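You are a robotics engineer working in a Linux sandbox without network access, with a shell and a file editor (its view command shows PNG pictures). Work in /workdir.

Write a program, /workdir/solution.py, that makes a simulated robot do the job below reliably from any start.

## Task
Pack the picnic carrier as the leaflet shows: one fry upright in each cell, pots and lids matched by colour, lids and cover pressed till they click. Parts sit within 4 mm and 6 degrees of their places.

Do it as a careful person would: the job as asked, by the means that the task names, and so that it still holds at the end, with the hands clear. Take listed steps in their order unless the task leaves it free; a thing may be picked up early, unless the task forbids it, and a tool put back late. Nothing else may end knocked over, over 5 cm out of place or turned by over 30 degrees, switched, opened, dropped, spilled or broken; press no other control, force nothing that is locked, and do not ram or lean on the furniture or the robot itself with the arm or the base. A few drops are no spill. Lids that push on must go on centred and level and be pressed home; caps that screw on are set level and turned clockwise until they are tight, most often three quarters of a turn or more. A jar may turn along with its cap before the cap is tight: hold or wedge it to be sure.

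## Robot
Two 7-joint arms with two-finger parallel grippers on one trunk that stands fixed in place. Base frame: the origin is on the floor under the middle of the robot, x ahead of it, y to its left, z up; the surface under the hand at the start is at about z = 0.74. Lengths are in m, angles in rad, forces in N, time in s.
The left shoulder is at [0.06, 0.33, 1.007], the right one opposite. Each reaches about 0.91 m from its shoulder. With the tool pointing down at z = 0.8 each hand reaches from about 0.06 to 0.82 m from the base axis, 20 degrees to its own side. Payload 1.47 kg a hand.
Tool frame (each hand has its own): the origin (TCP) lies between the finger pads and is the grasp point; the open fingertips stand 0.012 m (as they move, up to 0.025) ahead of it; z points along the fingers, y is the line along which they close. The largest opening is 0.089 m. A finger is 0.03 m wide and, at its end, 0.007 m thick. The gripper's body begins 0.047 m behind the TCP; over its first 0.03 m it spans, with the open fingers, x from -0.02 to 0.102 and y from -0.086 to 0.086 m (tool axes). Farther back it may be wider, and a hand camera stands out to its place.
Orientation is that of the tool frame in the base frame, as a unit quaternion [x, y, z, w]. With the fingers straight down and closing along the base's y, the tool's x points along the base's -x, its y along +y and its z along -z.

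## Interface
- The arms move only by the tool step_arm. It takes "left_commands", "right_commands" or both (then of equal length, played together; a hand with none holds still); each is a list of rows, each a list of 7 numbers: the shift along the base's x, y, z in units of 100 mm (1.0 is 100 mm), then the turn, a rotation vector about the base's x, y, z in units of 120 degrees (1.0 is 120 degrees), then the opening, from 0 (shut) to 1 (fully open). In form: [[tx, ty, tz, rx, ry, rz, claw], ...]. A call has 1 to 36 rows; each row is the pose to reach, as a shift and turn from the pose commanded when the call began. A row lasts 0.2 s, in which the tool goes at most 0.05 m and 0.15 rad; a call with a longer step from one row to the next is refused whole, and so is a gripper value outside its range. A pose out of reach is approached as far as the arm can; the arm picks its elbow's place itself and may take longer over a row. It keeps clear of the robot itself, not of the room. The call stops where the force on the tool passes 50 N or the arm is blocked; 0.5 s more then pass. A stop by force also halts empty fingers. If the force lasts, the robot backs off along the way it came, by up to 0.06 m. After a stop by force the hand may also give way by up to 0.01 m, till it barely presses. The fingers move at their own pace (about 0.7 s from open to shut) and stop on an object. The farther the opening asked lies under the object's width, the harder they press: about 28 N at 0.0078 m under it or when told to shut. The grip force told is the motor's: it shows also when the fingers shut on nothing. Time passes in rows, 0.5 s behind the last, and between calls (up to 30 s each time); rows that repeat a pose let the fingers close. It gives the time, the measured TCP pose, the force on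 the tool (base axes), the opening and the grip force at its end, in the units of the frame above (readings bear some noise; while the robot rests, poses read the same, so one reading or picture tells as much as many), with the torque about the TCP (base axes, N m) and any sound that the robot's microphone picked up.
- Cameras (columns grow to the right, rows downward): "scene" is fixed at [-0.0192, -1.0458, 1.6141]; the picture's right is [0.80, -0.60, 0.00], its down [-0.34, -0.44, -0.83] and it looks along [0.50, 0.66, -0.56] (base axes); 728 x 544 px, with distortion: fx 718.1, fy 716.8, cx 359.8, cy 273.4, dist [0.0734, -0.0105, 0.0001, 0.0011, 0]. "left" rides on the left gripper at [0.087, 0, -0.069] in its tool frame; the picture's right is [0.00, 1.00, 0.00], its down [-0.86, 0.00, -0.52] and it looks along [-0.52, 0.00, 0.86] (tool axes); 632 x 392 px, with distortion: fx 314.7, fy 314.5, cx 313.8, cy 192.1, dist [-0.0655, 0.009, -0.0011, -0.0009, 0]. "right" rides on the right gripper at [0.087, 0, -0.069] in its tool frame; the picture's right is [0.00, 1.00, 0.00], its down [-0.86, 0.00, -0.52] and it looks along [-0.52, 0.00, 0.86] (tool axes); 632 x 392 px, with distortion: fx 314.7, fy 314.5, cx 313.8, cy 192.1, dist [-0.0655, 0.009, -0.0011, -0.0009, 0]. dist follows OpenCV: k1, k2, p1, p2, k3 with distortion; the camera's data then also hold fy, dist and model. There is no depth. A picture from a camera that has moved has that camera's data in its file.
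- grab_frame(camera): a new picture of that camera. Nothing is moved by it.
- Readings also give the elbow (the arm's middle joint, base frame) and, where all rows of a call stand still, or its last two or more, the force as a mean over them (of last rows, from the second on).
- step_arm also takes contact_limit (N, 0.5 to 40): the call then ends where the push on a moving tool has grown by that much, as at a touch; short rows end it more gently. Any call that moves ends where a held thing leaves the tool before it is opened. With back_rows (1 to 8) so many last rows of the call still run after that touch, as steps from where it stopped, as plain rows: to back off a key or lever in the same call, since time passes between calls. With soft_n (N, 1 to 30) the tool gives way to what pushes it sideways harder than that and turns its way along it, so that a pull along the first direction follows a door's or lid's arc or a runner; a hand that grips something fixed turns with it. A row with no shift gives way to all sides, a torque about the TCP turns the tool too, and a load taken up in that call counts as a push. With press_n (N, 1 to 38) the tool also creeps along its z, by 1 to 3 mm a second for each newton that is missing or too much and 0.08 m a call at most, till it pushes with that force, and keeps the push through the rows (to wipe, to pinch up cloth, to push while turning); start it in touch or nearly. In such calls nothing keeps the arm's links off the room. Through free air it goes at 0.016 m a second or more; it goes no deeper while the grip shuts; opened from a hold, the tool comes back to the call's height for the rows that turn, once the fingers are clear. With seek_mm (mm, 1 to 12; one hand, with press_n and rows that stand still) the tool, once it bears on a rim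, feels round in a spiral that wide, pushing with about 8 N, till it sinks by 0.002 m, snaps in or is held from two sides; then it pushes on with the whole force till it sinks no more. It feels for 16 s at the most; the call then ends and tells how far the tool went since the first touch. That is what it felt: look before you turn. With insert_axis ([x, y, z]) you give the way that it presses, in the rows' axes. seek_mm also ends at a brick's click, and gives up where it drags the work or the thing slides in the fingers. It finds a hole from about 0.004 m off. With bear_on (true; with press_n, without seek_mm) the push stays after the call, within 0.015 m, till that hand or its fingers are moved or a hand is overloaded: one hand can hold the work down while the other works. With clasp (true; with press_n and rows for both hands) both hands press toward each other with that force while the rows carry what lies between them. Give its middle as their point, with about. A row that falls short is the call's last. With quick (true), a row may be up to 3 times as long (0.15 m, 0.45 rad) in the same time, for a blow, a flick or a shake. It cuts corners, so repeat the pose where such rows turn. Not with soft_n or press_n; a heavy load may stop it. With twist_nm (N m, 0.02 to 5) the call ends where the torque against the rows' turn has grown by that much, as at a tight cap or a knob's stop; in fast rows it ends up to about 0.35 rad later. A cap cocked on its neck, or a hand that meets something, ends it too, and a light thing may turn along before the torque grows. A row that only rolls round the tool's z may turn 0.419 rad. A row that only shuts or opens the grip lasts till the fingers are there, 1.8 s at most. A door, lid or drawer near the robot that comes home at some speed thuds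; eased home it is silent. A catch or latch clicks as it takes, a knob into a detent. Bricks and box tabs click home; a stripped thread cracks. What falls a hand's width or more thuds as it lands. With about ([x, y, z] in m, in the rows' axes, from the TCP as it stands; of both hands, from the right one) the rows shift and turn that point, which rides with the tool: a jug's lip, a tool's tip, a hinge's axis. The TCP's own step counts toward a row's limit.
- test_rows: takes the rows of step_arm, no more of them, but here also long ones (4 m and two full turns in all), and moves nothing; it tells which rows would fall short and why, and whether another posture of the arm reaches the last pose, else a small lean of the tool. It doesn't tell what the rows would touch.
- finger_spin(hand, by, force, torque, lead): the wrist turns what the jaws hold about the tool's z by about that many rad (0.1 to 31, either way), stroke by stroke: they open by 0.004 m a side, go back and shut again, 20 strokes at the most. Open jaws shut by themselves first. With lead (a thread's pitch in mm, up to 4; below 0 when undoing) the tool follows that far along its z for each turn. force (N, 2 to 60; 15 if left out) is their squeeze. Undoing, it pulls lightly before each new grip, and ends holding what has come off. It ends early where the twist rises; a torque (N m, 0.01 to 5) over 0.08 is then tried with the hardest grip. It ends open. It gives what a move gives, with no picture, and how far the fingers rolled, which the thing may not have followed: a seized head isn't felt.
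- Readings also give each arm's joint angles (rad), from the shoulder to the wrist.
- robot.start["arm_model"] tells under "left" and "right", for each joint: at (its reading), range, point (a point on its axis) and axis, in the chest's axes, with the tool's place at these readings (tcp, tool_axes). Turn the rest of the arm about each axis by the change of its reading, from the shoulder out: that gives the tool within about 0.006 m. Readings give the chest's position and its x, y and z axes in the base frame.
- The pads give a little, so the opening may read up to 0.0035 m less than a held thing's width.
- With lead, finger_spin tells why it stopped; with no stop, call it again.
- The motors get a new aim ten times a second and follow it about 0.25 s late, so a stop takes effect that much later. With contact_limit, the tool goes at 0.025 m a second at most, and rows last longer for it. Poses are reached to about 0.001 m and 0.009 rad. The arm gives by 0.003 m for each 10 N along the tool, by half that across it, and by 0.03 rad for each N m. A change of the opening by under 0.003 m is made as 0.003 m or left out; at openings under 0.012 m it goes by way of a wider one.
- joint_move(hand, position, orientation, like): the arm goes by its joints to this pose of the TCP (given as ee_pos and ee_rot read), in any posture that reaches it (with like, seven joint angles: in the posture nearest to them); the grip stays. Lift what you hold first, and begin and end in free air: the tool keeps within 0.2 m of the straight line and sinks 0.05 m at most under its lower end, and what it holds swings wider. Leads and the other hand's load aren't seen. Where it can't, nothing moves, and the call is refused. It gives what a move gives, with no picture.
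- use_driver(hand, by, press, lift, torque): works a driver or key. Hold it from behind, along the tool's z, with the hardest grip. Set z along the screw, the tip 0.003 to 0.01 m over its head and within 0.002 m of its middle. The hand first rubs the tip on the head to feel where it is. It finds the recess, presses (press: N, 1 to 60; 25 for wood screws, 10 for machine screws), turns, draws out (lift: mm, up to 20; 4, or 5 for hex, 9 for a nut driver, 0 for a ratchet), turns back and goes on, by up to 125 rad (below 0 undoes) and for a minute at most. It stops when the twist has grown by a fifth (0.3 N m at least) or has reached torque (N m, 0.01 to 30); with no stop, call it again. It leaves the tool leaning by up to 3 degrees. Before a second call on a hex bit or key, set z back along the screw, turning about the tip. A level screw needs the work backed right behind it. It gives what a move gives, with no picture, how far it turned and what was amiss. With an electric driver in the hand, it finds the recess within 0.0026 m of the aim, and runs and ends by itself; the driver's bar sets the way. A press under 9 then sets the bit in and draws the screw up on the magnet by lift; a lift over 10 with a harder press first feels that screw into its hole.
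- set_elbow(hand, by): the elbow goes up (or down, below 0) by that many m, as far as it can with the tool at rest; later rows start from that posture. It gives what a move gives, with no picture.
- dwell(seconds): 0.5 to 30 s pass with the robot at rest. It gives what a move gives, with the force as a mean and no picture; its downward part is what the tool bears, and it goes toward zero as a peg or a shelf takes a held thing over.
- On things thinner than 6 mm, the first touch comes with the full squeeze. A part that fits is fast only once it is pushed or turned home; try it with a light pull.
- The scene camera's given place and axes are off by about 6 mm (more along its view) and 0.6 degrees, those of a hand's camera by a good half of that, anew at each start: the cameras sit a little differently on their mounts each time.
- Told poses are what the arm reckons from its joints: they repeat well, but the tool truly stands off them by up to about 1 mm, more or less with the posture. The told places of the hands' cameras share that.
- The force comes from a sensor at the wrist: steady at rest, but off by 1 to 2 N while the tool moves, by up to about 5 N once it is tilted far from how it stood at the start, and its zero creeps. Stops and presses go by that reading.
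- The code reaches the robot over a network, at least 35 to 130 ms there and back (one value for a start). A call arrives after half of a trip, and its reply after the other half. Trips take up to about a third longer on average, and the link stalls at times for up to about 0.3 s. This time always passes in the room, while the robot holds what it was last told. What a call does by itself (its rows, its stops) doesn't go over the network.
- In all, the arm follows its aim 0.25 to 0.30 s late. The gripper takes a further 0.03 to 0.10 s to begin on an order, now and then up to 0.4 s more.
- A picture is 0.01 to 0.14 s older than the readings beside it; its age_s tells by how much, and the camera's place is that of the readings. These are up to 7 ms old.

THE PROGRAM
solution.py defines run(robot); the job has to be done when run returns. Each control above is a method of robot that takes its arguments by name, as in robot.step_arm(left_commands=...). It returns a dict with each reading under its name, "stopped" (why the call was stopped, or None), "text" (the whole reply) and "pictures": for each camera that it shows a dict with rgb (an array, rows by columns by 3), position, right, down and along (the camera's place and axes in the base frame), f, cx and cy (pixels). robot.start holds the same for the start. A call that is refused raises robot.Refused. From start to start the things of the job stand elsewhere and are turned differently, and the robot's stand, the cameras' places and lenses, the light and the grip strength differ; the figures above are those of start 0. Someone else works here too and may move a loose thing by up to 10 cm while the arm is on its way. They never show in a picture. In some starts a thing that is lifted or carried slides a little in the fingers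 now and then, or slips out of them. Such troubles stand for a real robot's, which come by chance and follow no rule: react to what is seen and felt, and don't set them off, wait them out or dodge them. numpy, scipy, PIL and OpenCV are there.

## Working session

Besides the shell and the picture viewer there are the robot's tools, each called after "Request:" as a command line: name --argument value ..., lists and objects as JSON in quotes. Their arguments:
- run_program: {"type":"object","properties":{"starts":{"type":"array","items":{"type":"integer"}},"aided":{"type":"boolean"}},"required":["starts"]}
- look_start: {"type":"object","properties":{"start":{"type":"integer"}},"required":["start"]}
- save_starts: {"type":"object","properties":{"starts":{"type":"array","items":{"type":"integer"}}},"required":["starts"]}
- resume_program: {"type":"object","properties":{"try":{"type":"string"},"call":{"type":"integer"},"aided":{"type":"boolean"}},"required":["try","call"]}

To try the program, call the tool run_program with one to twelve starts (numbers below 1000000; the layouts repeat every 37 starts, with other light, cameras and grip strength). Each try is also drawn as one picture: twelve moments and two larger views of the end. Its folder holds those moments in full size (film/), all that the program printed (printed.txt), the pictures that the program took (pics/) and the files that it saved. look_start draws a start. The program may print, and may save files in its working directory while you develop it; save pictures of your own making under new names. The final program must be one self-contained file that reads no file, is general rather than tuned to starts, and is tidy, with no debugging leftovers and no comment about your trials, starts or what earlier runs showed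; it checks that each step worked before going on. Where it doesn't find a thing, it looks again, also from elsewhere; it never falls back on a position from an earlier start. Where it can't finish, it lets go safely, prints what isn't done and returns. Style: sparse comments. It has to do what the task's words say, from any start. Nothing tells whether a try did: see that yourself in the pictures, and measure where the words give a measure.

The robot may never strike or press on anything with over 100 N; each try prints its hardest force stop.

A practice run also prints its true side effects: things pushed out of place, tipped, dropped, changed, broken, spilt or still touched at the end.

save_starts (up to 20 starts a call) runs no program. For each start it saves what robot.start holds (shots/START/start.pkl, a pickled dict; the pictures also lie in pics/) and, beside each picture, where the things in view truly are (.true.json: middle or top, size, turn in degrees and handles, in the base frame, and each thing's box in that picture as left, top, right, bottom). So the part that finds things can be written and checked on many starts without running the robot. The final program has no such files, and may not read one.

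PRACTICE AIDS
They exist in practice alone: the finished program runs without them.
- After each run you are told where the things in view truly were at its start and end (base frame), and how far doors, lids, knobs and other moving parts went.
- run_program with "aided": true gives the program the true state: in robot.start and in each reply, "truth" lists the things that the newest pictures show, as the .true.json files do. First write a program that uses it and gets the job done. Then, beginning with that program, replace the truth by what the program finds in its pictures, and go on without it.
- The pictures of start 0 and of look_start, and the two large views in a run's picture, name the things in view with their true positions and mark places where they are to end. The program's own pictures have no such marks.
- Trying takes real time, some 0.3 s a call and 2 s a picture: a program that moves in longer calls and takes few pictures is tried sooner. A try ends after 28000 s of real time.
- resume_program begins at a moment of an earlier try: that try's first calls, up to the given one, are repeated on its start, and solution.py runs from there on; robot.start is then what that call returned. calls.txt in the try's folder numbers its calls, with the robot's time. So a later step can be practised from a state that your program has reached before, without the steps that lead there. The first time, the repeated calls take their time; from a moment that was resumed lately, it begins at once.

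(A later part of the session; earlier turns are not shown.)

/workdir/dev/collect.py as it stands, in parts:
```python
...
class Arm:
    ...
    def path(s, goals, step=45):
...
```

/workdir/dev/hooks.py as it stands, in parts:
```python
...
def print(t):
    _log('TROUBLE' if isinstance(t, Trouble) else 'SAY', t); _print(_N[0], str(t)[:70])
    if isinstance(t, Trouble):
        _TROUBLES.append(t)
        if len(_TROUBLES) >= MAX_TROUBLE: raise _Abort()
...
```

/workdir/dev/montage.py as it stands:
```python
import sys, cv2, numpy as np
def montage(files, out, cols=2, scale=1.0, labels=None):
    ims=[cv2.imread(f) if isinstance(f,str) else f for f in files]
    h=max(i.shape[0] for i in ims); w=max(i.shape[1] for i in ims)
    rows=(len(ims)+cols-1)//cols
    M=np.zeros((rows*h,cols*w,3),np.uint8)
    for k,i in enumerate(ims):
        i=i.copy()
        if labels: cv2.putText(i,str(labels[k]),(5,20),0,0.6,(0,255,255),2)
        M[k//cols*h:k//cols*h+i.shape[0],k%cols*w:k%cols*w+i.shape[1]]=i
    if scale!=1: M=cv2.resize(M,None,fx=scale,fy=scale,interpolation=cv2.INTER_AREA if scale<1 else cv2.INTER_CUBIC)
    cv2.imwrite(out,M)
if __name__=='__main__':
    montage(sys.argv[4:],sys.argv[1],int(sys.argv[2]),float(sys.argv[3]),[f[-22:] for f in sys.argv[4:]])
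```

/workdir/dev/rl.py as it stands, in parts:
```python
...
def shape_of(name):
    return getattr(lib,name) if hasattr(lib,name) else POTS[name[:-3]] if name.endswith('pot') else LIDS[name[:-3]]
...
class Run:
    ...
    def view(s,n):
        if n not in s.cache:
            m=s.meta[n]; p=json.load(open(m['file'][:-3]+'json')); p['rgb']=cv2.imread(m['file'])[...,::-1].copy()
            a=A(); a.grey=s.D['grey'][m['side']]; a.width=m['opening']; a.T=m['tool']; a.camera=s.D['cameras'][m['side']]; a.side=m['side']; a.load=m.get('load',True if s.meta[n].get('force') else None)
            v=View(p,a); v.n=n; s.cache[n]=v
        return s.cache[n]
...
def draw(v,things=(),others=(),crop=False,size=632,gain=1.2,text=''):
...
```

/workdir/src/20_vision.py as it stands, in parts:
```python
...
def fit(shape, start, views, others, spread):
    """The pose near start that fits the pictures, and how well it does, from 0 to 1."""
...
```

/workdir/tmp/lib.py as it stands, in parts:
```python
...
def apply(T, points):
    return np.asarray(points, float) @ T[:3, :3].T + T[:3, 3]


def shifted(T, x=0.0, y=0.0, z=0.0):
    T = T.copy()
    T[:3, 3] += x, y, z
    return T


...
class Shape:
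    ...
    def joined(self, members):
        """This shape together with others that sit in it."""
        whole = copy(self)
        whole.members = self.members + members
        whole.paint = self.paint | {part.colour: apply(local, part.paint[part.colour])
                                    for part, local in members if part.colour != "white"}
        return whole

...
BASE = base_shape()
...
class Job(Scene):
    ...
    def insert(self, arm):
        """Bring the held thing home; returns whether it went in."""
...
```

```bash
cd /workdir && cat dev/hooks.py dev/rl.py dev/st.py dev/lg.sh dev/sub.py dev/build.py
```

```text
# ================================================================ DEV HOOKS
import time as _time, pickle as _pickle, traceback as _tb, sys as _sys
np.set_printoptions(suppress=True)
_LOG = open('log.txt', 'w'); _META = []; _N = [0]; _T0 = _time.time(); _TRUTH = [None]; _JOB = [None]; _TROUBLES = []
VERBOSE = True; MAX_TROUBLE = 7; STOP_AFTER = None
class _Abort(BaseException): pass
def _log(*a): _LOG.write('[%d %.0fs] ' % (_N[0], _time.time() - _T0) + ' '.join(map(str, a)) + '\n'); _LOG.flush()
_print = print
def print(t):
    _log('TROUBLE' if isinstance(t, Trouble) else 'SAY', t); _print(_N[0], str(t)[:70])
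    if isinstance(t, Trouble):
        _TROUBLES.append(t)
        if len(_TROUBLES) >= MAX_TROUBLE: raise _Abort()
def _show(T): return 'None' if T is None else '(%.1f %.1f %.1f yaw %.1f tilt %.1f)' % (*T[:3, 3], np.degrees(np.arctan2(T[1, 0], T[0, 0])), min(angle(T[:3, 2], np.array([0, 0, 1.])), 999))
def _name(shape):
    shape = shape.members[0][0]
    return next((k for k, v in globals().items() if v is shape), None) or shape.colour + ('pot' if shape in POTS.values() else 'lid')
def _lean(arm, T): return 'lean %.0f bear %.0f slack %.0f' % (np.copysign(angle(T[:3, 2], np.array([0, 0, -1.])), T[2, 0]), np.degrees(arm.bearing(T)), arm.slack(T))
class _Robot:
    def __init__(s, r): s.r = r; s.start = r.start; s.Refused = r.Refused
    def __getattr__(s, k):
        def f(**kw):
            _N[0] += 1
            try: out = getattr(s.r, k)(**kw)
            except s.Refused as e: _log('  REFUSED', k, str(e)[:200]); raise
            if out.get('truth'): _TRUTH[0] = out['truth']
            if k == 'test_rows' and 'short' in out['text']: _log('  test:', out['text'][:200])
            if k in ('step_arm', 'joint_move'):
                d = kw.get('hand') or ('left' if 'left_commands' in kw else 'right')
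                _log('    step' if k == 'step_arm' else '  joint_move', d[0], len(kw.get(d + '_commands', '')), (np.array(out[d + '_ee_pos']) * 1000).round(1), 'F', out[d + '_wrist_force'], 'w', out[d + '_opening'], 'q', np.round(out[d + '_joint angles'], 1), (out['stopped'] or '')[:90], *[l[:150] for l in out['text'].split('\n') if l.startswith('heard') or 'short' in l])
            return out
        return f
_look = Arm.look
def look(s):
    v = _look(s)
    v.n = _N[0]
    _META.append(dict(n=v.n, load=s.load and s.load.name, side=s.side, tool=v.tool, opening=v.opening, truth=_TRUTH[0], q=s.joints, things=[(t.name, _name(t.shape), t.T) for t in _JOB[0].things]))
    return v
Arm.look = look
_FITS = []
def _err(shape, U):
    c = min((np.array(t['centre']) * 1000 - apply(U, shape.centre) for t in _TRUTH[0] or [] if 'centre' in t), key=norm, default=None)
    return -c if c is not None and norm(c) < 15 else None
def _keep(who, shape, T, U, q, views, others, spread):
    _FITS.append(dict(who=who, n=_N[0], shape=_name(shape), members=[(_name(s), t) for s, t in shape.members[1:]], T=T, U=U, q=q, views=[v.n for v in views], others=[(_name(s), t) for s, t in others], spread=spread, err=_err(shape, U), err0=_err(shape, T)))
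_fit = fit
def fit(shape, T, views, others, spread):
    U, q = _fit(shape, T, views, others, spread)
    who = _sys._getframe(1).f_code.co_qualname
    who = 'grip' if 'check_grip' in who else 'refit' if who == 'Scene.refit' else None
    if who:
        R = views[-1].tool[:3, :3].T if who == 'grip' else np.eye(3); e = _err(shape, U)
        _log('   ', who, _name(shape), 'q %.2f' % q, 'd', (R @ (apply(U, shape.centre) - apply(T, shape.centre))).round(1), 'r', (R @ np.degrees(rotvec(U @ inv(T)))).round(1), '' if e is None else 'err ' + str((R @ e).round(1)))
        _keep(who, shape, T, U, q, views, others, spread)
    return U, q
_search = search
def search(shape, views, others, area, stances, *a):
    T, q = _search(shape, views, others, area, stances, *a)
    _log('   search', _name(shape), len(views), len(stances), 'q %.2f' % q, _show(T))
    if T is not None: _keep('search', shape, T, T, q, best_views(shape, T, views), others, None)
    return T, q
def _wrap(cls, name, before=None, after=None):
    f = getattr(cls, name, None)
    if f is None: return
    def g(s, *a, **k):
        if before: _log(before(s, *a, **k))
        t = _time.time()
        out = f(s, *a, **k)
        if after: _log(after(s, out, *a, **k), '%.1fs' % (_time.time() - t))
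        return out
    setattr(cls, name, g)
def _plan(p): return '%s cost %.1f w %.0f pick[%.1f %s open %.0f] place[%.1f %s open %.0f seat %s drop %s]' % (p.arm.side, p.cost, p.width, p.pick.cost, _lean(p.arm, p.pick.tool), p.pick.opening, p.place.cost, _lean(p.arm, p.place.tool), p.place.opening, p.place.spot.seat, p.place.spot.drop) + (' PARK ' + _show(p.place.spot.pose) if p.place.spot.seat is None else '')
def _packed(s, o, t):
    if STOP_AFTER and STOP_AFTER in t.name: raise _Abort()
    return 'PACKED %s %s' % (t.name, o)
_wrap(Job, 'pack', lambda s, t: 'PACK ' + t.name + ' ' + _show(t.T), _packed)
_wrap(Job, 'choose', None, lambda s, o, t: '  plan ' + _plan(o))
_wrap(Job, 'take', None, lambda s, o, *a: '  took w %.1f q %s' % (o.arm.width, o.arm.joints.round(1)))
_wrap(Job, 'placing', None, lambda s, o, a, *r: '   placing ' + ('NONE' if o.tool is None else '%.1f %s seat %s drop %s' % (o.cost, _lean(a, o.tool), o.spot.seat, o.spot.drop)))
_wrap(Job, 'descend', None, lambda s, o, a, *r: '   descend short %.1f' % o)
_wrap(Job, 'insert', None, lambda s, o, *r: '  insert %s' % o)
_wrap(Job, 'press', None, lambda s, o, t, f: '  press %d proud %.1f clicks %s' % (f, o, [a.clicks for a in s.arms]))
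def _true(s, t):
    if not _TRUTH[0] or t.T is None or t.seat is None: return ''
    def near(x, key): return min((u for u in _TRUTH[0] if 'centre' in u and key in u['name']), key=lambda u: norm(np.array(u['centre']) * 1000 - x.centre), default=None)
    a, h = near(t, t.name.split()[-1] if t.shape is not FRY else 'zucch'), near(t.home, t.home.name.split()[-1])
    if a is None or h is None: return ''
    d = (np.array(a['centre']) - h['centre']) * 1000; c = t.home.T[:3, :3] @ (apply(t.seats[t.seat], t.shape.centre) - t.home.shape.centre)
    return 'TRUE off %s yaw %.0f tilt %s' % ((d - c).round(1), (a['yaw'] - h['yaw'] + 45) % 90 - 45 if t.shape.spin else 0, a.get('tilt'))
_wrap(Job, 'inspect', None, lambda s, o, t: '  inspect %s %.2f local %s %s' % (t.name, o, _show(t.local), _true(s, t)))
_wrap(Job, 'recover', lambda s, t: 'RECOVER ' + t.name, lambda s, o, t: 'RECOVERED ' + _show(t.T))
_wrap(Job, 'draw_near', None, lambda s, o: 'DRAWN base ' + _show(s.base.T))
_wrap(Job, 'survey', None, lambda s, o: 'SURVEY floors %s base %s missing %s' % (np.round([a.floor for a in s.arms], 1), _show(s.base.T), [t.name for t in s.things if t.T is None]))
_init = Job.__init__
def init(s, robot): _init(s, robot); _JOB[0] = s
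Job.__init__ = init
_run = run
def run(robot):
    try: _run(_Robot(robot))
    except _Abort: _log('ABORT')
    except Exception: _log(_tb.format_exc()); _print(_tb.format_exc()[-500:])
    j = _JOB[0]
    cv2.imwrite('chart.png', (j.bare * 100 + j.clutter * 255 + (j.relief().maps[0] > j.floor + 1) * ~j.clutter * 80).astype(np.uint8)[::-2, ::-2])
    _pickle.dump(dict(meta=_META, fits=_FITS, cameras={a.side: a.camera for a in j.arms}, floors={a.side: a.floor for a in j.arms}, grey={a.side: a.grey for a in j.arms}, bare=np.packbits(j.bare), clutter=np.packbits(j.clutter)), open('dev.pkl', 'wb'))
    _log('END')
"""offline loader of a dev run: R=Run(folder); R.view(n); R.fits"""
import sys,glob,json,pickle,os; sys.path[:0]=['/workdir/dev','/workdir/tmp']
import build
from lib import *
import lib
from montage import montage
np.set_printoptions(suppress=True,precision=1,linewidth=200)
def shape_of(name):
    return getattr(lib,name) if hasattr(lib,name) else POTS[name[:-3]] if name.endswith('pot') else LIDS[name[:-3]]
class A: pass
class Run:
    def __init__(s,folder):
        s.folder=folder if os.path.exists(folder) else sorted(glob.glob('/workdir/runs/'+folder+'*'))[0]
        s.D=pickle.load(open(s.folder+'/dev.pkl','rb')); s.fits=s.D['fits']
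        files=sorted((f for f in glob.glob(s.folder+'/pics/*.png') if not os.path.basename(f).startswith('000_') and 'scene' not in f),key=lambda f:int(os.path.basename(f).split('_')[0]))
        s.meta={m['n']:dict(m,file=f) for m,f in zip(s.D['meta'],files[-len(s.D['meta']):])}; s.cache={}
    def view(s,n):
        if n not in s.cache:
            m=s.meta[n]; p=json.load(open(m['file'][:-3]+'json')); p['rgb']=cv2.imread(m['file'])[...,::-1].copy()
            a=A(); a.grey=s.D['grey'][m['side']]; a.width=m['opening']; a.T=m['tool']; a.camera=s.D['cameras'][m['side']]; a.side=m['side']; a.load=m.get('load',True if s.meta[n].get('force') else None)
            v=View(p,a); v.n=n; s.cache[n]=v
        return s.cache[n]
    def things(s,n): return [(shape_of(sh),T) for _,sh,T in s.meta[n]['things'] if T is not None]
def show(T): return '(%.1f %.1f %.1f yaw %.1f tilt %.1f)'%(*T[:3,3],np.degrees(np.arctan2(T[1,0],T[0,0])),angle(T[:3,2],np.array([0,0,1.])))
def draw(v,things=(),others=(),crop=False,size=632,gain=1.2,text=''):
    uv=np.vstack([np.zeros((0,2))]+[v.project(v.edges(s,T,[o for o in others if o[1] is not T])[0]) for s,T in things])
    if crop:
        al=np.vstack([v.project(apply(T,s.corners)) for s,T in things]); c=(al.max(0)+al.min(0))/2; h=np.ptp(al,axis=0).max()/2*1.15+6; k=size/(2*h); o=c-h; W=H=size
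    else: k=size/632; o=np.zeros(2); W,H=size,int(392*k)
    im=cv2.warpAffine(v.rgb[...,::-1].copy(),np.array([[k,0,-o[0]*k],[0,k,-o[1]*k]]),(W,H),flags=cv2.INTER_CUBIC); im=np.clip(im*gain,0,255).astype(np.uint8)
    for p in (uv-o)*k: cv2.circle(im,tuple((p*16).astype(int).tolist()),14,(255,0,255),-1,cv2.LINE_AA,4)
    cv2.putText(im,text or str(v.n),(4,14),0,0.5,(0,0,255),1,cv2.LINE_AA)
    return im
if __name__=='__main__':
    # rl.py RUN cols size n[:fit] ...   n:f draws the fits made on that picture, n:a all things
    R=Run(sys.argv[1]); ims=[]
    for a in sys.argv[4:]:
        n,*k=a.split(':'); n=min(R.meta,key=lambda m:abs(m-int(n))); v=R.view(n)
        if k==['a']: th=R.things(n); ims.append(draw(v,th,th,size=int(sys.argv[3])))
        elif k:
            F=[f for f in R.fits if n in f['views'] and (k[0]=='f' or k[0] in f['shape'] or k[0] in f['who'])]
            F=list({f['shape']:f for f in F}.values())
            im=draw(v,size=int(sys.argv[3]))
            for f in F:
                uv=v.project(v.edges(shape_of(f['shape']),f['U'],[(shape_of(s),T) for s,T in f['others']])[0])*int(sys.argv[3])/632
                for p in uv: cv2.circle(im,tuple((p*16).astype(int).tolist()),14,(255,0,255),-1,cv2.LINE_AA,4)
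            ims.append(im)
        else: ims.append(draw(v,size=int(sys.argv[3])))
    c=int(sys.argv[2]); ims+=[ims[0]*0]*(-len(ims)%c)
    cv2.imwrite('/workdir/tmp/o.png',np.vstack([np.hstack(ims[i:i+c]) for i in range(0,len(ims),c)]))
import sys,glob,re,pickle,numpy as np
np.set_printoptions(suppress=True,precision=1,linewidth=200)
runs=sorted(glob.glob('/workdir/runs/'+sys.argv[1]+'*'))
for r in runs:
    L=open(r+'/log.txt').read().split('\n'); out=[]
    for l in L:
        m=re.match(r'\[(\d+) .*inspect (.*?) ([\d.]+) local .*TRUE off \[(.*?)\] yaw (\S+) tilt (\S+)',l)
        if m:
            d=np.array(m[4].split(),float); t=float(m[6]); t=min(t,180-t)
            if m[2]=='fry' or np.linalg.norm(d)>2.5 or t>2 or float(m[3])<0.45: out.append('%s%s:%.1f%s%s%s'%('' if m[2]=='fry' else m[2],m[1] if m[2]!='fry' else '',np.linalg.norm(d),' y%s'%m[5] if abs(float(m[5]))>3 else '',' t%d'%t if t>2 else '',' q'+m[3] if float(m[3])<0.45 else ''))
    D=pickle.load(open(r+'/dev.pkl','rb')); M={m['n']:m for m in D['meta']}; sl=[]
    for f in D['fits']:
        if f['who']=='grip' and f['err0'] is not None:
            R=M[f['views'][0]]['tool'][:3,:3].T
            if np.linalg.norm(f['err0'])>3 and (not sl or sl[-1][0]!=f['n']): sl.append((f['n'],f['shape'],(R@-f['err0']).round().astype(int).tolist()))
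    E={s:np.array([f['err'] for f in D['fits'] if f['shape']=='BASE' and f['who']=='refit' and f['err'] is not None and f['q']>0.36 and M[f['views'][0]]['side']==s]).reshape(-1,3) for s in ('left','right')}
    print(r.split('/')[-1],'|',', '.join(out),'\n    slid',sl[:9],'\n    base',*['%s %s max %.1f'%(s[0],e.mean(0),np.linalg.norm(e-e.mean(0),axis=1).max()) for s,e in E.items() if len(e)])
#!/bin/bash
# lg.sh RUN from to [all]: compact log between call numbers
f=$(ls -d /workdir/runs/$1* | head -1)/log.txt
awk -v a=${2:-0} -v b=${3:-99999} '{n=substr($1,2)+0; if ($1 ~ /^\[/) cur=n; if (cur>=a && cur<=b) print}' $f | { if [ -z "$4" ]; then grep -v "    step\|joint_move\| placing [0-9]"; else cat; fi; } | sed -E 's/^\[([0-9]+) [0-9]+s\]/\1/; s/ [0-9.]+s$//; s/-0\. /0 /g; s/([0-9])\. /\1 /g; s/\.\]/]/g; s/ +/ /g; s/\[ /[/g; s/ \]/]/g; s/ r \[-?0(\.[012])? -?0(\.[012])? -?0(\.[012])?\]//' | cut -c1-${W:-170}
def sub(p,*pairs):
    p=p if '/' in p else __import__('glob').glob('/workdir/src/'+p+'*')[0]
    s=open(p).read()
    for a,b in zip(pairs[::2],pairs[1::2]):
        assert s.count(a)==1,(p,a,s.count(a))
        s=s.replace(a,b)
    open(p,'w').write(s)
import glob,sys
src=''.join(open(f).read() for f in sorted(glob.glob('/workdir/src/*.py'))).rstrip()+'\n'
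open('/workdir/tmp/lib.py','w').write(src)
if __name__=='__main__':
    open('/workdir/solution.py','w').write(src+(open('/workdir/dev/hooks.py').read()+''.join('\n'+a.replace('\\n','\n') for a in sys.argv[2:])+'\n' if sys.argv[1:2]==['dev'] else ''))
```

```bash
cd /workdir && ls runs | tail -12; for s in 8 34 18; do n=$(grep "PACK cover" runs/016_start$s/log.txt | head -1 | sed -E 's/^\[([0-9]+).*/\1/'); echo "== $s $n"; W=150 dev/lg.sh 016_start$s $n $((n+45)) | head -32; done
```

```text
015_start1
015_start16
016_start0
016_start13
016_start18
016_start22
016_start26
016_start3
016_start34
016_start5
016_start7
016_start8
== 8 483
483 refit BASE q 0.85 d [0.2 -0.1 0] err [-0.2 -0.9 0.4]
483 refit HOLDER q 0.87 d [0.1 -0.1 0] err [0.7 -0.2 0.4]
483 refit FRY q 0.50 d [0.4 -2 -0.1] r [-0.8 -1.5 -3.8] err [0.9 -1.6 0.3]
483 inspect fry 1.00 local (-32.2 17.8 79.9 yaw -3.8 tilt 178.3) TRUE off [0.3 -0.6 0] yaw 0 tilt 0
483 PACKED fry True
483 PACK cover (719.8 -289.7 740.7 yaw 161.7 tilt 0.0)
483 plan right cost 3.2 w 16 pick[0.1 lean -0 bear -22 slack 68 open 30] place[0.2 lean -0 bear -26 slack 32 open 24 seat 0 drop 2]
490 refit COVER q 0.60 d [-0.1 0.6 0] 
490 refit COVER q 0.60 d [-0.1 0 0] 
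490 plan right cost 2.2 w 16 pick[0.0 lean 0 bear -22 slack 68 open 30] place[0.1 lean -0 bear -26 slack 32 open 24 seat 0 drop 2]
493 descend short 0.2
494 took w 15.9 q [0 0.7 0.2 1.3 -0.1 1.1 0.5]
498 grip COVER q 0.61 d [0 -0.1 -0.1] 
498 grip COVER q 0.65 d [1.3 -0.1 0] r [-0.1 -0.5 -0.1] 
498 refit BASE q 0.21 d [-1.4 1 0] err [-1.6 0.1 0.7]
498 search BASE 1 1 q 0.20 (606.3 97.1 740.7 yaw 11.7 tilt 0.0)
507 refit BASE q 0.35 d [-1.5 0.9 0] err [-1.8 0.1 0.7]
507 search BASE 3 1 q 0.33 (606.2 97.1 740.7 yaw 11.8 tilt 0.0)
507 TROUBLE the base is not to be seen
511 grip COVER q 0.60 d [0 0 -0] 
511 grip COVER q 0.65 d [1.3 0 0.1] r [0 -0.5 0] 
511 refit BASE q 0.21 d [-1.1 0.8 0] err [-1.3 0 0.7]
511 search BASE 1 1 q 0.20 (606.5 97.0 740.7 yaw 11.6 tilt 0.0)
520 refit BASE q 0.34 d [-1.4 0.7 0] err [-1.6 -0.1 0.7]
520 search BASE 3 1 q 0.32 (606.3 96.9 740.7 yaw 11.8 tilt 0.0)
520 TROUBLE the base is not to be seen
524 grip COVER q 0.60 d [0.1 -0.1 -0.1] 
524 grip COVER q 0.67 d [1.3 -0.1 0] r [0 -0.4 0] 
524 refit BASE q 0.21 d [-1.4 0.9 0] err [-1.6 0 0.7]
524 search BASE 1 1 q 0.20 (606.4 97.0 740.7 yaw 11.8 tilt 0.0)
== 34 666
666 refit BASE q 0.78 d [0.5 -0.7 0.1] err [0.1 -0.7 0.5]
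666 refit HOLDER q 0.84 d [-0.2 -0.1 0] err [0.2 -0.5 0.5]
666 refit FRY q 0.50 d [-1.5 -0.6 0] r [0.6 0.1 -1.2] err [-1.3 -0.1 0.5]
666 inspect fry 1.00 local (34.4 -15.8 4.0 yaw 88.8 tilt 0.6) TRUE off [0 -1.1 0] yaw 0 tilt 0
666 PACKED fry True
666 PACK cover (681.6 -340.5 740.7 yaw 154.1 tilt 0.0)
666 plan right cost 3.3 w 16 pick[0.1 lean -0 bear -25 slack 101 open 30] place[0.5 lean 0 bear -54 slack 27 open 24 seat 0 drop 2]
671 refit COVER q 0.65 d [0.4 -0.8 0] 
671 refit COVER q 0.65 d [0.1 -0.1 0] 
671 plan right cost 2.3 w 16 pick[0.0 lean -0 bear -25 slack 100 open 30] place[0.4 lean 0 bear -54 slack 27 open 24 seat 0 drop 2]
674 descend short -0.2
675 took w 16.0 q [-0.1 0.6 0.1 1.5 -0.1 1 0.5]
680 grip COVER q 0.71 d [0 0 -0.3] r [-0.1 -0.3 0] 
680 refit BASE q 0.28 d [0.1 0 0] err [0.2 -0.7 1]
680 search BASE 1 1 q 0.28 (611.2 89.2 741.0 yaw -16.1 tilt 0.0)
689 refit BASE q 0.36 d [-0.1 -0.1 -0.1] err [0 -0.9 0.9]
689 search BASE 3 1 q 0.35 (611.0 89.1 740.8 yaw -16.0 tilt 0.0)
689 TROUBLE the base is not to be seen
694 grip COVER q 0.74 d [-0.2 0 -0.1] 
694 refit BASE q 0.29 d [0.4 -0.3 0] err [0.5 -1.1 1]
694 search BASE 1 1 q 0.28 (611.4 89.0 741.0 yaw -16.3 tilt 0.0)
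703 refit BASE q 0.35 d [0.1 -0.1 0] err [0.2 -0.8 0.9]
703 search BASE 3 1 q 0.33 (611.2 89.2 740.8 yaw -15.9 tilt 0.0)
703 TROUBLE the base is not to be seen
708 grip COVER q 0.39 d [-0.4 0.3 0.2] r [-0.4 -0.5 0] 
708 grip COVER q 0.71 d [-0.1 0 5.2] r [0.1 -0.9 0] 
708 refit BASE q 0.29 d [0.4 -0.1 0] err [0.4 -0.8 1]
708 search BASE 1 1 q 0.28 (611.5 89.2 741.0 yaw -16.0 tilt 0.0)
== 18 475
475 refit BASE q 0.78 d [0 0.6 0.1] err [-0.9 -1.4 0.8]
475 refit HOLDER q 0.83 d [0.1 0.1 0] err [-1 -1.5 0.8]
475 refit FRY q 0.51 d [2.9 0.2 0.2] r [-1.3 -4 -5.3] err [1.3 -1.4 1]
475 inspect fry 1.00 local (27.6 15.5 4.3 yaw -95.3 tilt 4.2) TRUE off [0.5 0.2 0] yaw -1 tilt 0
475 PACKED fry True
475 PACK cover (761.6 -487.6 740.3 yaw 88.9 tilt 0.0)
475 plan right cost 5.6 w 77 pick[0.3 lean 15 bear 12 slack 64 open 89] place[0.3 lean 15 bear 42 slack 139 open 86 seat 0 drop 2]
483 refit COVER q 0.55 d [-0.3 0.6 0] 
483 refit COVER q 0.55 d [0 0 0] 
483 plan right cost 4.8 w 16 pick[2.3 lean 15 bear -80 slack 13 open 30] place[0.4 lean 15 bear -50 slack 143 open 24 seat 0 drop 2]
486 descend short 0.4
487 took w 15.9 q [0.1 1.1 -0.4 0.8 0.1 1.2 1.4]
492 grip COVER q 0.56 d [0.3 0.2 -0.1] r [-0.2 0.4 0] 
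492 grip COVER q 0.57 d [1.3 0.2 0.3] r [-0.2 -0.4 0] 
492 refit BASE q 0.34 d [0.6 0.9 0] err [-0.4 -0.4 -0.1]
492 search BASE 1 1 q 0.34 (602.7 -18.4 739.9 yaw 161.5 tilt 0.0)
501 refit BASE q 0.34 d [0.5 0.9 0] err [-0.4 -0.4 -0.2]
501 search BASE 3 1 q 0.33 (602.5 -18.4 739.8 yaw 161.8 tilt 0.0)
501 TROUBLE the base is not to be seen
506 grip COVER q 0.60 d [0 0 -0.1] 
506 grip COVER q 0.62 d [1.1 0 0.3] r [0 -0.9 0] 
506 refit BASE q 0.36 d [1.2 0.9 0] err [0.2 -0.4 -0.1]
506 search BASE 1 1 q 0.35 (603.3 -18.4 739.9 yaw 161.5 tilt 0.0)
515 refit BASE q 0.34 d [0.5 1 0] err [-0.4 -0.3 -0.2]
515 search BASE 3 1 q 0.33 (602.6 -18.3 739.8 yaw 161.6 tilt 0.0)
515 TROUBLE the base is not to be seen
520 grip COVER q 0.61 d [-0.1 0 -0.1] 
520 grip COVER q 0.60 d [0.1 0 -0.1] 
520 refit BASE q 0.34 d [0.8 1.2 0] err [-0.2 -0.2 -0.1]
520 search BASE 1 1 q 0.34 (602.8 -18.1 739.9 yaw 161.6 tilt 0.0)
```

```bash
cd /workdir && python dev/rl.py 016_start8 2 760 483:f 498:BASE 501 507:BASE
```

```text
(no output)
```

View /workdir/tmp/o.png

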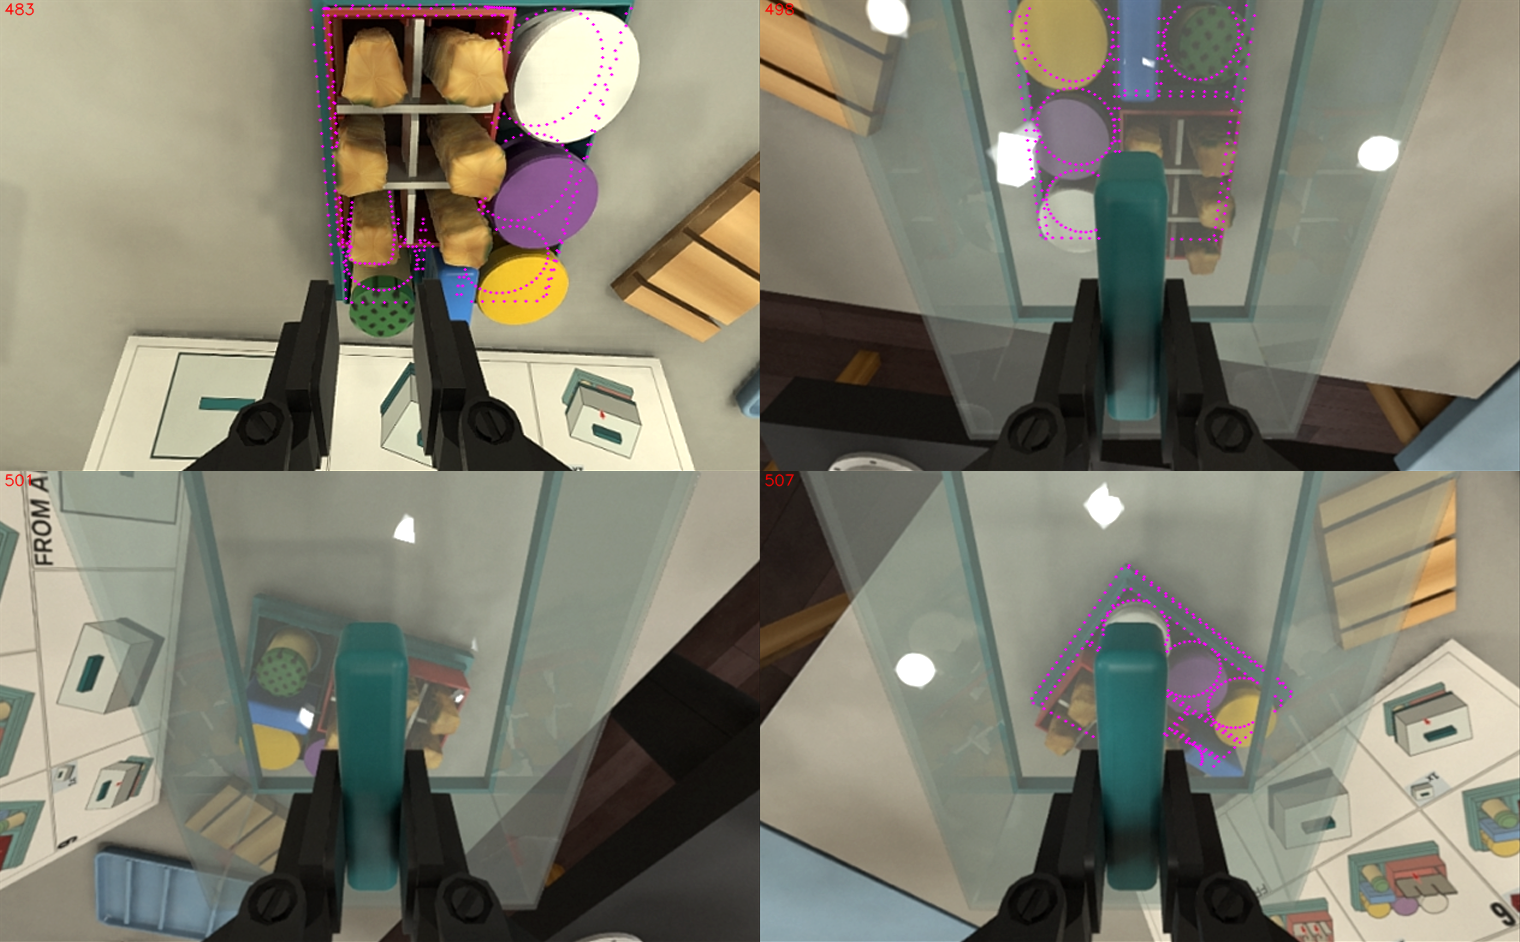

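```bash
cd /workdir && cat > tmp/t1.py <<'E'
import sys; sys.path.insert(0,'/workdir/dev')
from rl import *
ims=[]
for s in (8,34,18,26,3):
    R=Run('016_start%d'%s)
    F=[f for f in R.fits if f['shape']=='BASE' and f['who']=='refit' and R.meta[f['views'][0]]['load']=='cover']
    for f in F[:3]:
        shape=BASE.joined([(shape_of(n),t) for n,t in f['members']]); oth=[(shape_of(n),t) for n,t in f['others']]
        out=[]
        for veil in (0,0.25,0.35,0.45):
            R.cache.clear(); vs=[R.view(n) for n in f['views']]
            for v in vs:
                g=v.arm.grey
                v.rgb=np.clip((v.rgb-veil*g)/(1-veil),0,255).astype(np.uint8)
            T,q=fit(shape,f['T'],vs,oth,f['spread'])
            e=(f['err']+apply(T,BASE.centre)-apply(f['U'],BASE.centre)) if f['err'] is not None else np.zeros(3)
            q2=fit(shape,shifted(f['T'],25,15),vs,oth,f['spread'])[1]
            out.append('%.2f %s (%.2f)'%(q,e[:2],q2))
            if veil==0.35 and f is F[0]: ims.append(draw(vs[0],size=500))
        R.cache.clear(); v=R.view(f['views'][0]); 
        print(s,f['n'],len(vs),*out,' dark',np.percentile(v.rgb[:110,200:430].reshape(-1,3),3,axis=0)/v.arm.grey, 'med',np.median(v.rgb[:200].reshape(-1,3),axis=0)/v.arm.grey)
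ims+=[ims[0]*0]
cv2.imwrite('tmp/o.png',np.vstack([np.hstack(ims[:3]),np.hstack(ims[3:6])]))
E
python tmp/t1.py
```

```text
8 498 1 0.21 [-1.6  0.1] (0.06) 0.52 [-1.6  0.1] (0.16) 0.60 [-1.6  0.1] (0.18) 0.63 [-1.7  0.1] (0.19)  dark [0.5 0.5 0.6] med [0.8 0.9 0.9]
8 507 3 0.35 [-1.8  0.1] (0.05) 0.56 [-1.8  0.1] (0.08) 0.61 [-1.8  0.1] (0.12) 0.65 [-1.8  0.1] (0.12)  dark [0.7 0.8 0.8] med [0.9 0.9 1. ]
8 511 1 0.21 [-1.3 -0. ] (0.05) 0.49 [-1.3 -0. ] (0.12) 0.58 [-1.3 -0. ] (0.15) 0.63 [-1.4 -0.1] (0.13)  dark [0.6 0.6 0.6] med [0.9 1.  1. ]
34 680 1 0.28 [ 0.2 -0.7] (0.04) 0.57 [ 0.3 -0.7] (0.06) 0.61 [ 0.3 -0.7] (0.07) 0.65 [ 0.3 -0.7] (0.09)  dark [0.6 0.6 0.6] med [0.9 1.  1. ]
34 689 3 0.36 [ 0.  -0.9] (0.05) 0.60 [ 0.  -0.9] (0.08) 0.65 [ 0.  -0.9] (0.10) 0.68 [ 0.  -0.9] (0.13)  dark [0.6 0.7 0.7] med [0.9 1.  1. ]
34 694 1 0.29 [ 0.5 -1.1] (0.04) 0.57 [ 0.5 -1. ] (0.07) 0.62 [ 0.5 -1. ] (0.08) 0.66 [ 0.5 -1. ] (0.10)  dark [0.5 0.6 0.6] med [0.9 1.  0.9]
18 492 1 0.34 [-0.4 -0.4] (0.04) 0.64 [-0.4 -0.4] (0.06) 0.69 [-0.4 -0.4] (0.11) 0.75 [-0.4 -0.4] (0.09)  dark [0.6 0.6 0.6] med [0.9 0.9 0.9]
18 501 3 0.34 [-0.4 -0.4] (0.06) 0.57 [-0.5 -0.5] (0.07) 0.63 [-0.4 -0.5] (0.11) 0.66 [-0.4 -0.5] (0.12)  dark [0.6 0.7 0.7] med [0.8 0.9 0.9]
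18 506 1 0.36 [ 0.2 -0.4] (0.04) 0.67 [ 0.2 -0.4] (0.09) 0.73 [ 0.2 -0.4] (0.13) 0.79 [ 0.2 -0.4] (0.11)  dark [0.5 0.5 0.5] med [0.8 0.8 0.8]
26 501 1 0.43 [-0.8 -0.6] (0.04) 0.65 [-0.8 -0.6] (0.07) 0.71 [-0.8 -0.6] (0.09) 0.75 [-0.8 -0.6] (0.11)  dark [0.5 0.6 0.6] med [0.9 0.9 0.9]
26 504 1 0.44 [-1.  -0.2] (0.04) 0.64 [-1.  -0.2] (0.08) 0.70 [-1.  -0.2] (0.08) 0.76 [-1.  -0.2] (0.08)  dark [0.5 0.5 0.5] med [1.  1.  0.9]
3 493 1 0.40 [-0.   0.8] (0.04) 0.60 [-0.   0.8] (0.04) 0.65 [-0.   0.8] (0.07) 0.68 [-0.   0.8] (0.08)  dark [0.6 0.6 0.6] med [0.8 0.8 0.8]
3 496 1 0.38 [-0.3  0.7] (0.03) 0.60 [-0.2  0.8] (0.04) 0.65 [-0.2  0.8] (0.05) 0.70 [-0.2  0.8] (0.07)  dark [0.6 0.6 0.6] med [0.8 0.9 0.9]
```

View /workdir/tmp/o.png

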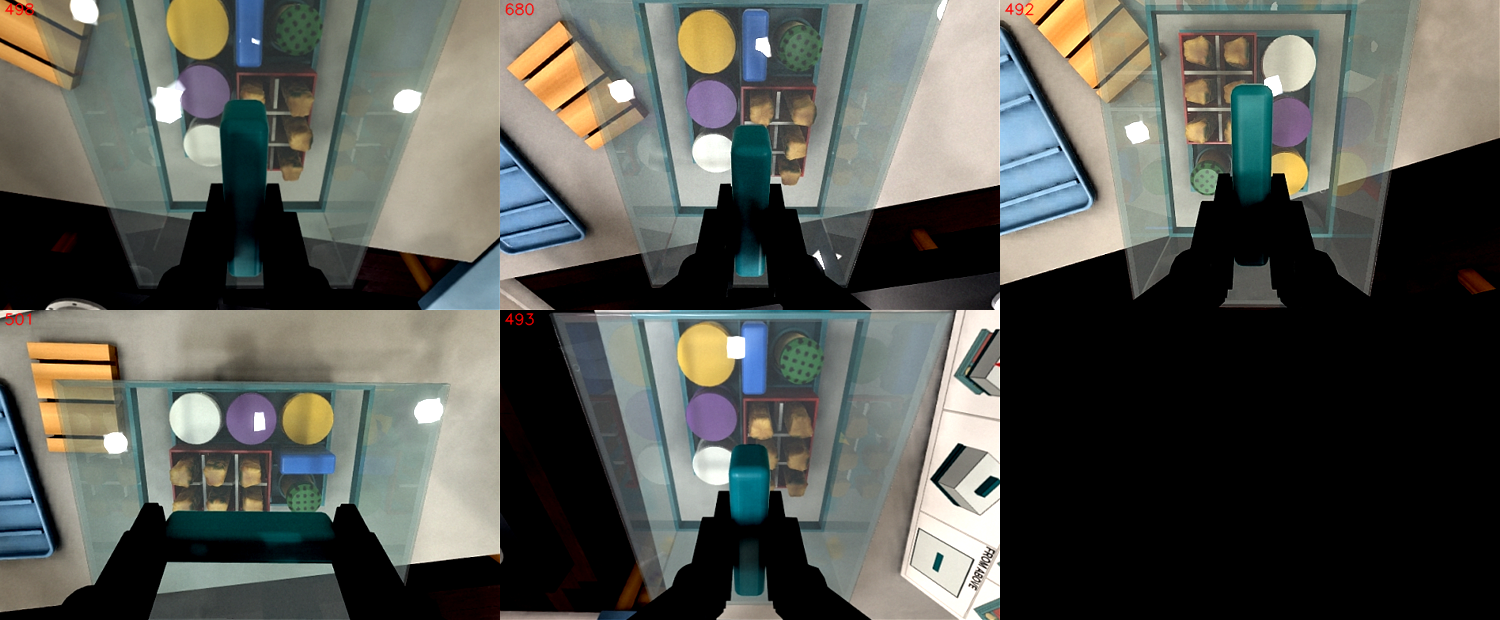

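```bash
cd /workdir && for s in 26 3; do n=$(grep "PACK cover" runs/016_start$s/log.txt | head -1 | sed -E 's/^\[([0-9]+).*/\1/'); echo "== $s $n"; W=190 dev/lg.sh 016_start$s $((n+14)) $((n+65)) all | head -32; done
```

```text
== 26 485
499 step r 4 [581.6 37.4 943.2] F [0.3, 0.1, -2.2] w 0.08 q [0.5 0.5 0.2 1.6 -0.3 1 1] 
501 grip COVER q 0.68 d [-0.3 0 -0.4] 
501 grip COVER q 0.64 d [0.1 0 -0.7] r [-0.1 -0.4 0.1] 
501 refit BASE q 0.43 d [-0.2 -1.1 0] err [-0.8 -0.6 1.7]
501 search BASE 1 1 q 0.43 (582.2 35.4 741.7 yaw -98.8 tilt 0.0)
501 placing 0.3 lean 15 bear -44 slack 125 seat 0 drop 2
502 step r 17 [581.1 35.3 878.8] F [0.3, 0.1, -2.0] w 0.08 q [0.5 0.5 0.2 1.6 -0.4 0.8 1] 
502 descend short 0.2
504 grip COVER q 0.65 d [-0.1 0 -0.1] 
504 grip COVER q 0.68 d [0.6 0 -1.1] r [0 -0.7 0.1] 
504 refit BASE q 0.44 d [-0.2 0.3 0] err [-1 -0.2 1.7]
504 search BASE 1 1 q 0.44 (582.0 35.7 741.7 yaw -98.7 tilt 0.0)
504 placing 0.3 lean 15 bear -44 slack 125 seat 0 drop 2
505 step r 10 [581.7 36 861.8] F [0.2, 0.2, -1.3] w 0.08 q [0.5 0.6 0.2 1.6 -0.4 0.8 1.1] stopped in row 9 (right hand): the force on the tool changed by as much as was asked; the 
505 descend short 3.3
506 step r 2 [581.7 36.1 861.8] F [0.4, 0.0, 0.3] w 0.0887 q [0.5 0.6 0.2 1.6 -0.4 0.8 1.1] 
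506 insert True
507 step r 5 [582.4 36.8 889.2] F [0.6, 0.3, 0.0] w 0.0887 q [0.5 0.5 0.2 1.6 -0.4 0.9 1] 
508 step r 7 [581.3 35.9 899.9] F [0.2, -0.3, 0.0] w 0.0887 q [0.4 0.6 0.2 1.3 -0.2 1.2 0.8] 
509 step r 2 [581.3 35.9 899.9] F [0.2, 0.0, 0.1] w 0.0 q [0.4 0.6 0.2 1.3 -0.2 1.2 0.8] 
510 step r 23 [582.7 36 886.1] F [-0.3, 0.2, 0.8] w 0.0 q [0.4 0.7 0.2 1.4 -0.2 1.1 0.8] stopped in row 18 (right hand): the force on the tool changed by as much as was asked; the heard: sna
510 descend short 26.4
511 step r 4 [581.3 35.3 898.9] F [0.5, -0.4, -0.1] w 0.0 q [0.4 0.6 0.2 1.3 -0.2 1.2 0.9] 
511 press 24 proud -0.6 clicks [0, 1]
512 step r 7 [580.7 35.6 1002.7] F [0.0, -0.2, 0.0] w 0.0 q [0.5 0.6 0.2 1.1 -0.1 1.4 0.8] 
514 refit BASE q 0.45 d [2.1 0.2 0] err [0.1 -1 1.7]
514 search BASE 1 1 q 0.43 (584.1 36.0 741.7 yaw -98.8 tilt 0.0)
514 refit COVER q 0.71 d [-0.2 -0.1 0] 
514 inspect cover 1.00 local (0.1 -0.2 16.0 yaw 179.9 tilt 0.0) 
514 PACKED cover True
515 step r 22 [379.2 -316.3 1048.9] F [0.3, -0.3, -0.4] w 0.0 q [0.1 -0.5 -0.1 2.3 0 1.4 0.1] 
516 step r 8 [329.6 -400 1060.3] F [0.5, 0.3, -0.4] w 0.0 q [0 -0.7 -0.2 2.4 -0.1 1.5 -0.1] 
== 3 480
494 step r 17 [532.7 -76.5 884.2] F [0.2, -0.8, -1.2] w 0.016 q [-0.6 0.9 1.4 1.8 -0.9 1.3 -0.5] 
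494 descend short -0.3
496 grip COVER q 0.56 d [-0.1 -0.1 -0.1] 
496 grip COVER q 0.57 d [-0.4 0 -0.4] 
496 refit BASE q 0.38 d [-0.2 0 0.1] err [-0.3 0.7 0]
496 search BASE 1 1 q 0.36 (532.7 -76.2 740.1 yaw 91.5 tilt 0.0)
496 placing 0.0 lean 1 bear 63 slack 177 seat 0 drop 2
497 step r 10 [533.1 -76.3 867.3] F [0.3, -1.0, -0.7] w 0.016 q [-0.6 0.9 1.4 1.8 -1 1.2 -0.5] stopped in row 9 (right hand): the force on the tool changed by as much as was asked; the 
497 descend short 3.0
498 step r 2 [533.1 -76.2 867.3] F [0.3, -0.8, 0.5] w 0.0256 q [-0.6 0.9 1.4 1.8 -1 1.2 -0.5] 
498 insert True
499 step r 5 [532.8 -76.1 897.9] F [0.3, -0.7, 0.5] w 0.0256 q [-0.6 0.9 1.4 1.8 -0.9 1.3 -0.5] 
500 step r 2 [532.8 -76.1 897.8] F [0.2, -0.6, 0.4] w 0.0 q [-0.6 0.9 1.4 1.8 -0.9 1.3 -0.5] 
501 step r 23 [533.6 -75.8 886.8] F [-0.3, -0.8, 2.1] w 0.0 q [-0.6 0.9 1.4 1.8 -0.9 1.3 -0.5] stopped in row 15 (right hand): the force on the tool changed by as much as was asked; the hear
501 descend short 28.8
502 step r 4 [532.2 -76.4 897.7] F [0.4, -0.8, 0.4] w 0.0 q [-0.6 0.9 1.4 1.8 -0.9 1.3 -0.5] 
502 press 24 proud 1.8 clicks [0, 1]
503 step r 7 [532.1 -76.4 1000.6] F [0.2, -0.8, 0.5] w 0.0 q [-0.6 0.8 1.5 1.6 -0.8 1.5 -0.6] 
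505 refit BASE q 0.50 d [0 -0.4 0] err [-0.3 0.4 0]
505 search BASE 1 1 q 0.49 (532.7 -76.7 740.0 yaw 91.5 tilt 0.0)
505 refit COVER q 0.61 d [-0.2 -0.3 0] 
505 inspect cover 1.00 local (-0.3 0.2 16.0 yaw 179.9 tilt 0.0) 
505 PACKED cover True
506 step r 24 [329.8 -400.6 1059.7] F [0.2, -0.5, 0.3] w 0.0 q [-2.1 1.1 2.4 2.3 -0.6 1.8 0.5] 
507 joint_move r 0 [329.9 -399.6 1060] F [0.1, -0.8, 0.4] w 0.0 q [-0.2 -0.7 0 2.4 0 1.5 -0.2] 
507 SAY the carrier is packed
507 END
```

```bash
cd /workdir && W=150 dev/lg.sh 016_start13 350 520 | grep -v "refit BASE\|refit HOLDER" | head -90
```

```text
352 refit FRY q 0.57 d [1.6 5.3 0] r [0 0 0.6] err [-0.6 -1.3 0]
352 plan left cost 8.4 w 19 pick[4.0 lean 60 bear -11 slack 314 open 34] place[1.2 lean -30 bear -76 slack 83 open 28 seat 1 drop 0]
355 descend short 0.1
356 took w 19.6 q [-1 1 0.8 2.5 -0.1 -1 -0.8]
361 grip FRY q 0.40 d [0.2 -0.3 0.5] err [-0.6 -0.1 -0.8]
361 grip FRY q 0.66 d [-4.9 -0.1 4.4] r [0 -6.3 0] err [-5.6 0.1 3.1]
365 grip FRY q 0.64 d [0 0 0.1] err [-5.6 0.8 3.4]
365 grip FRY q 0.56 d [2.9 -0.1 3.2] r [0 8.3 0] err [-2.7 0.7 6.5]
366 descend short 47.1
369 grip FRY q 0.49 d [0.5 0.3 0.5] err [-7 0.8 5.5]
369 grip FRY q 0.51 d [3.5 0.1 -2.6] r [0 7.8 0] err [-4 0.7 2.5]
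370 descend short 45.4
373 grip FRY q 0.35 d [0.6 0.2 0.7] err [-7.1 -0.3 7.4]
373 grip FRY q 0.52 d [8.1 0.1 -5.1] r [0 13.7 0] err [0.4 -0.4 1.6]
374 descend short 44.8
375 insert True
378 refit FRY q 0.42 d [1 -2.2 0] r [1.8 -2 3.8] 
378 inspect fry 1.00 local (-2.4 16.8 4.0 yaw -86.1 tilt 2.7) TRUE off [10.7 26.8 20] yaw 0 tilt 97
378 PACKED fry True
378 PACK fry (613.6 443.1 762.1 yaw 79.3 tilt 90.0)
378 plan left cost 12.5 w 19 pick[3.7 lean 30 bear -22 slack 262 open 34] place[4.9 lean -60 bear 97 slack 124 open 28 seat 0 drop 6]
383 refit FRY q 0.58 d [1.1 6.6 0] r [0 0 0.8] err [0 0.6 0.1]
383 plan left cost 3.9 w 19 pick[1.6 lean -0 bear -20 slack 116 open 28] place[0.0 lean -0 bear -5 slack 116 open 28 seat None drop 0.0] PARK (546.9 -
386 descend short -0.1
387 took w 17.5 q [0.5 0.9 -0.9 1.6 0.8 1 -0.8]
392 descend short 5.4
394 plan left cost 8.1 w 19 pick[2.3 lean 45 bear -5 slack 297 open 34] place[2.5 lean -45 bear 97 slack 136 open 28 seat 0 drop 0]
398 refit FRY q 0.68 d [1.2 0.2 0] err [0.2 0.2 1.1]
398 refit FRY q 0.68 d [0 0 0] err [0.2 0.1 1.1]
398 plan left cost 8.1 w 19 pick[2.3 lean 45 bear -5 slack 296 open 34] place[2.5 lean -45 bear 97 slack 136 open 28 seat 0 drop 0]
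401 descend short -0.5
402 took w 19.9 q [1.4 0.6 -0.7 2.1 2.5 0.4 -2.3]
407 grip FRY q 0.56 d [-0.2 0.3 -0.3] err [-0.5 -0.3 0.4]
407 grip FRY q 0.60 d [-2.1 0.3 1.1] r [0 -8.7 0] err [-2.3 -0.3 1.7]
408 descend short 11.4
410 grip FRY q 0.59 d [-0.1 0.1 -0.1] err [-0.7 -0.6 -0.1]
410 grip FRY q 0.64 d [0.2 0.1 1] r [0 -6.4 0] err [-0.4 -0.6 1]
411 descend short 71.1
413 descend short 11.3
415 grip FRY q 0.60 d [-0.1 0.1 0] err [-0.9 -0.7 0.1]
415 grip FRY q 0.61 d [3 0.1 -0.9] r [0 6.5 0.1] err [2.3 -0.6 -0.8]
416 descend short 71.4
418 descend short 11.3
420 grip FRY q 0.59 d [0 0 0] err [-0.6 -0.8 -0.1]
420 grip FRY q 0.65 d [0.8 0 0.6] r [0 -5.2 0] err [0.2 -0.8 0.5]
421 descend short 71.3
423 descend short 11.5
425 grip FRY q 0.58 d [0 0 0] err [-0.7 0.1 0]
425 grip FRY q 0.61 d [0.3 0 -0.5] r [0 -3.2 0] err [-0.4 0.1 -0.5]
426 descend short 71.2
428 descend short 11.2
430 grip FRY q 0.59 d [0 0 0] err [-0.8 -0.5 0.4]
430 grip FRY q 0.63 d [3 0.1 -0.8] r [-0.1 5.5 0.1] err [2.2 -0.4 -0.4]
431 descend short 71.4
433 descend short 11.5
435 grip FRY q 0.62 d [0 0 -0] err [-0.7 -0.6 0.1]
435 grip FRY q 0.66 d [1 0 0.5] r [0 -5.7 0] err [0.3 -0.6 0.6]
436 descend short 71.3
438 descend short 11.3
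440 grip FRY q 0.52 d [0.6 0 0.5] err [0.2 -0.3 0]
440 grip FRY q 0.61 d [1.4 0.1 -1.1] r [-0.1 2.4 0.1] err [1 -0.3 -1.5]
442 descend short 70.5
445 descend short 10.4
447 grip FRY q 0.60 d [-0.3 0 -0.4] err [0.2 -0.1 -0.1]
447 grip FRY q 0.67 d [0.1 0 0.4] r [0 -5.9 0] err [0.6 -0.1 0.7]
449 descend short 71.4
450 insert False
450 placing NONE
453 descend short 6.4
455 plan left cost 7.9 w 19 pick[2.3 lean 45 bear 89 slack 97 open 34] place[2.3 lean -45 bear 97 slack 136 open 28 seat 0 drop 0]
460 refit FRY q 0.70 d [-0.3 0.8 0] r [0 0 -0.3] err [-0.3 -0.2 1.1]
460 refit FRY q 0.69 d [0 0 0] err [-0.3 -0.2 1.1]
460 plan left cost 7.9 w 19 pick[2.3 lean 45 bear 89 slack 99 open 34] place[2.3 lean -45 bear 97 slack 136 open 28 seat 0 drop 0]
463 descend short -0.5
464 took w 19.9 q [1.6 1 -0.8 1.5 -0.1 1 1.9]
468 grip FRY q 0.63 d [0 0 -0] err [0.9 0.3 -0.2]
468 grip FRY q 0.64 d [0.9 0 -0.6] r [0 2.6 0] err [1.8 0.3 -0.8]
469 descend short 10.3
471 grip FRY q 0.66 d [0.1 0 0] err [0.7 0.6 0.6]
471 grip FRY q 0.54 d [-4.4 0 2.5] r [0 18.3 0] err [-3.9 0.6 3.1]
472 descend short 70.2
474 descend short 10.2
476 grip FRY q 0.68 d [0.1 0 0] err [0.8 -0.2 0.2]
476 grip FRY q 0.70 d [1.5 0 -1] r [0 4.3 0] err [2.2 -0.2 -0.8]
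477 descend short 70.3
479 descend short 10.4
481 grip FRY q 0.67 d [0 0 -0.1] err [1.2 -0.3 -0.2]
481 grip FRY q 0.68 d [1.8 0 -1.3] r [0 4.2 0] err [2.9 -0.3 -1.4]
482 descend short 69.8
484 descend short 9.9
```

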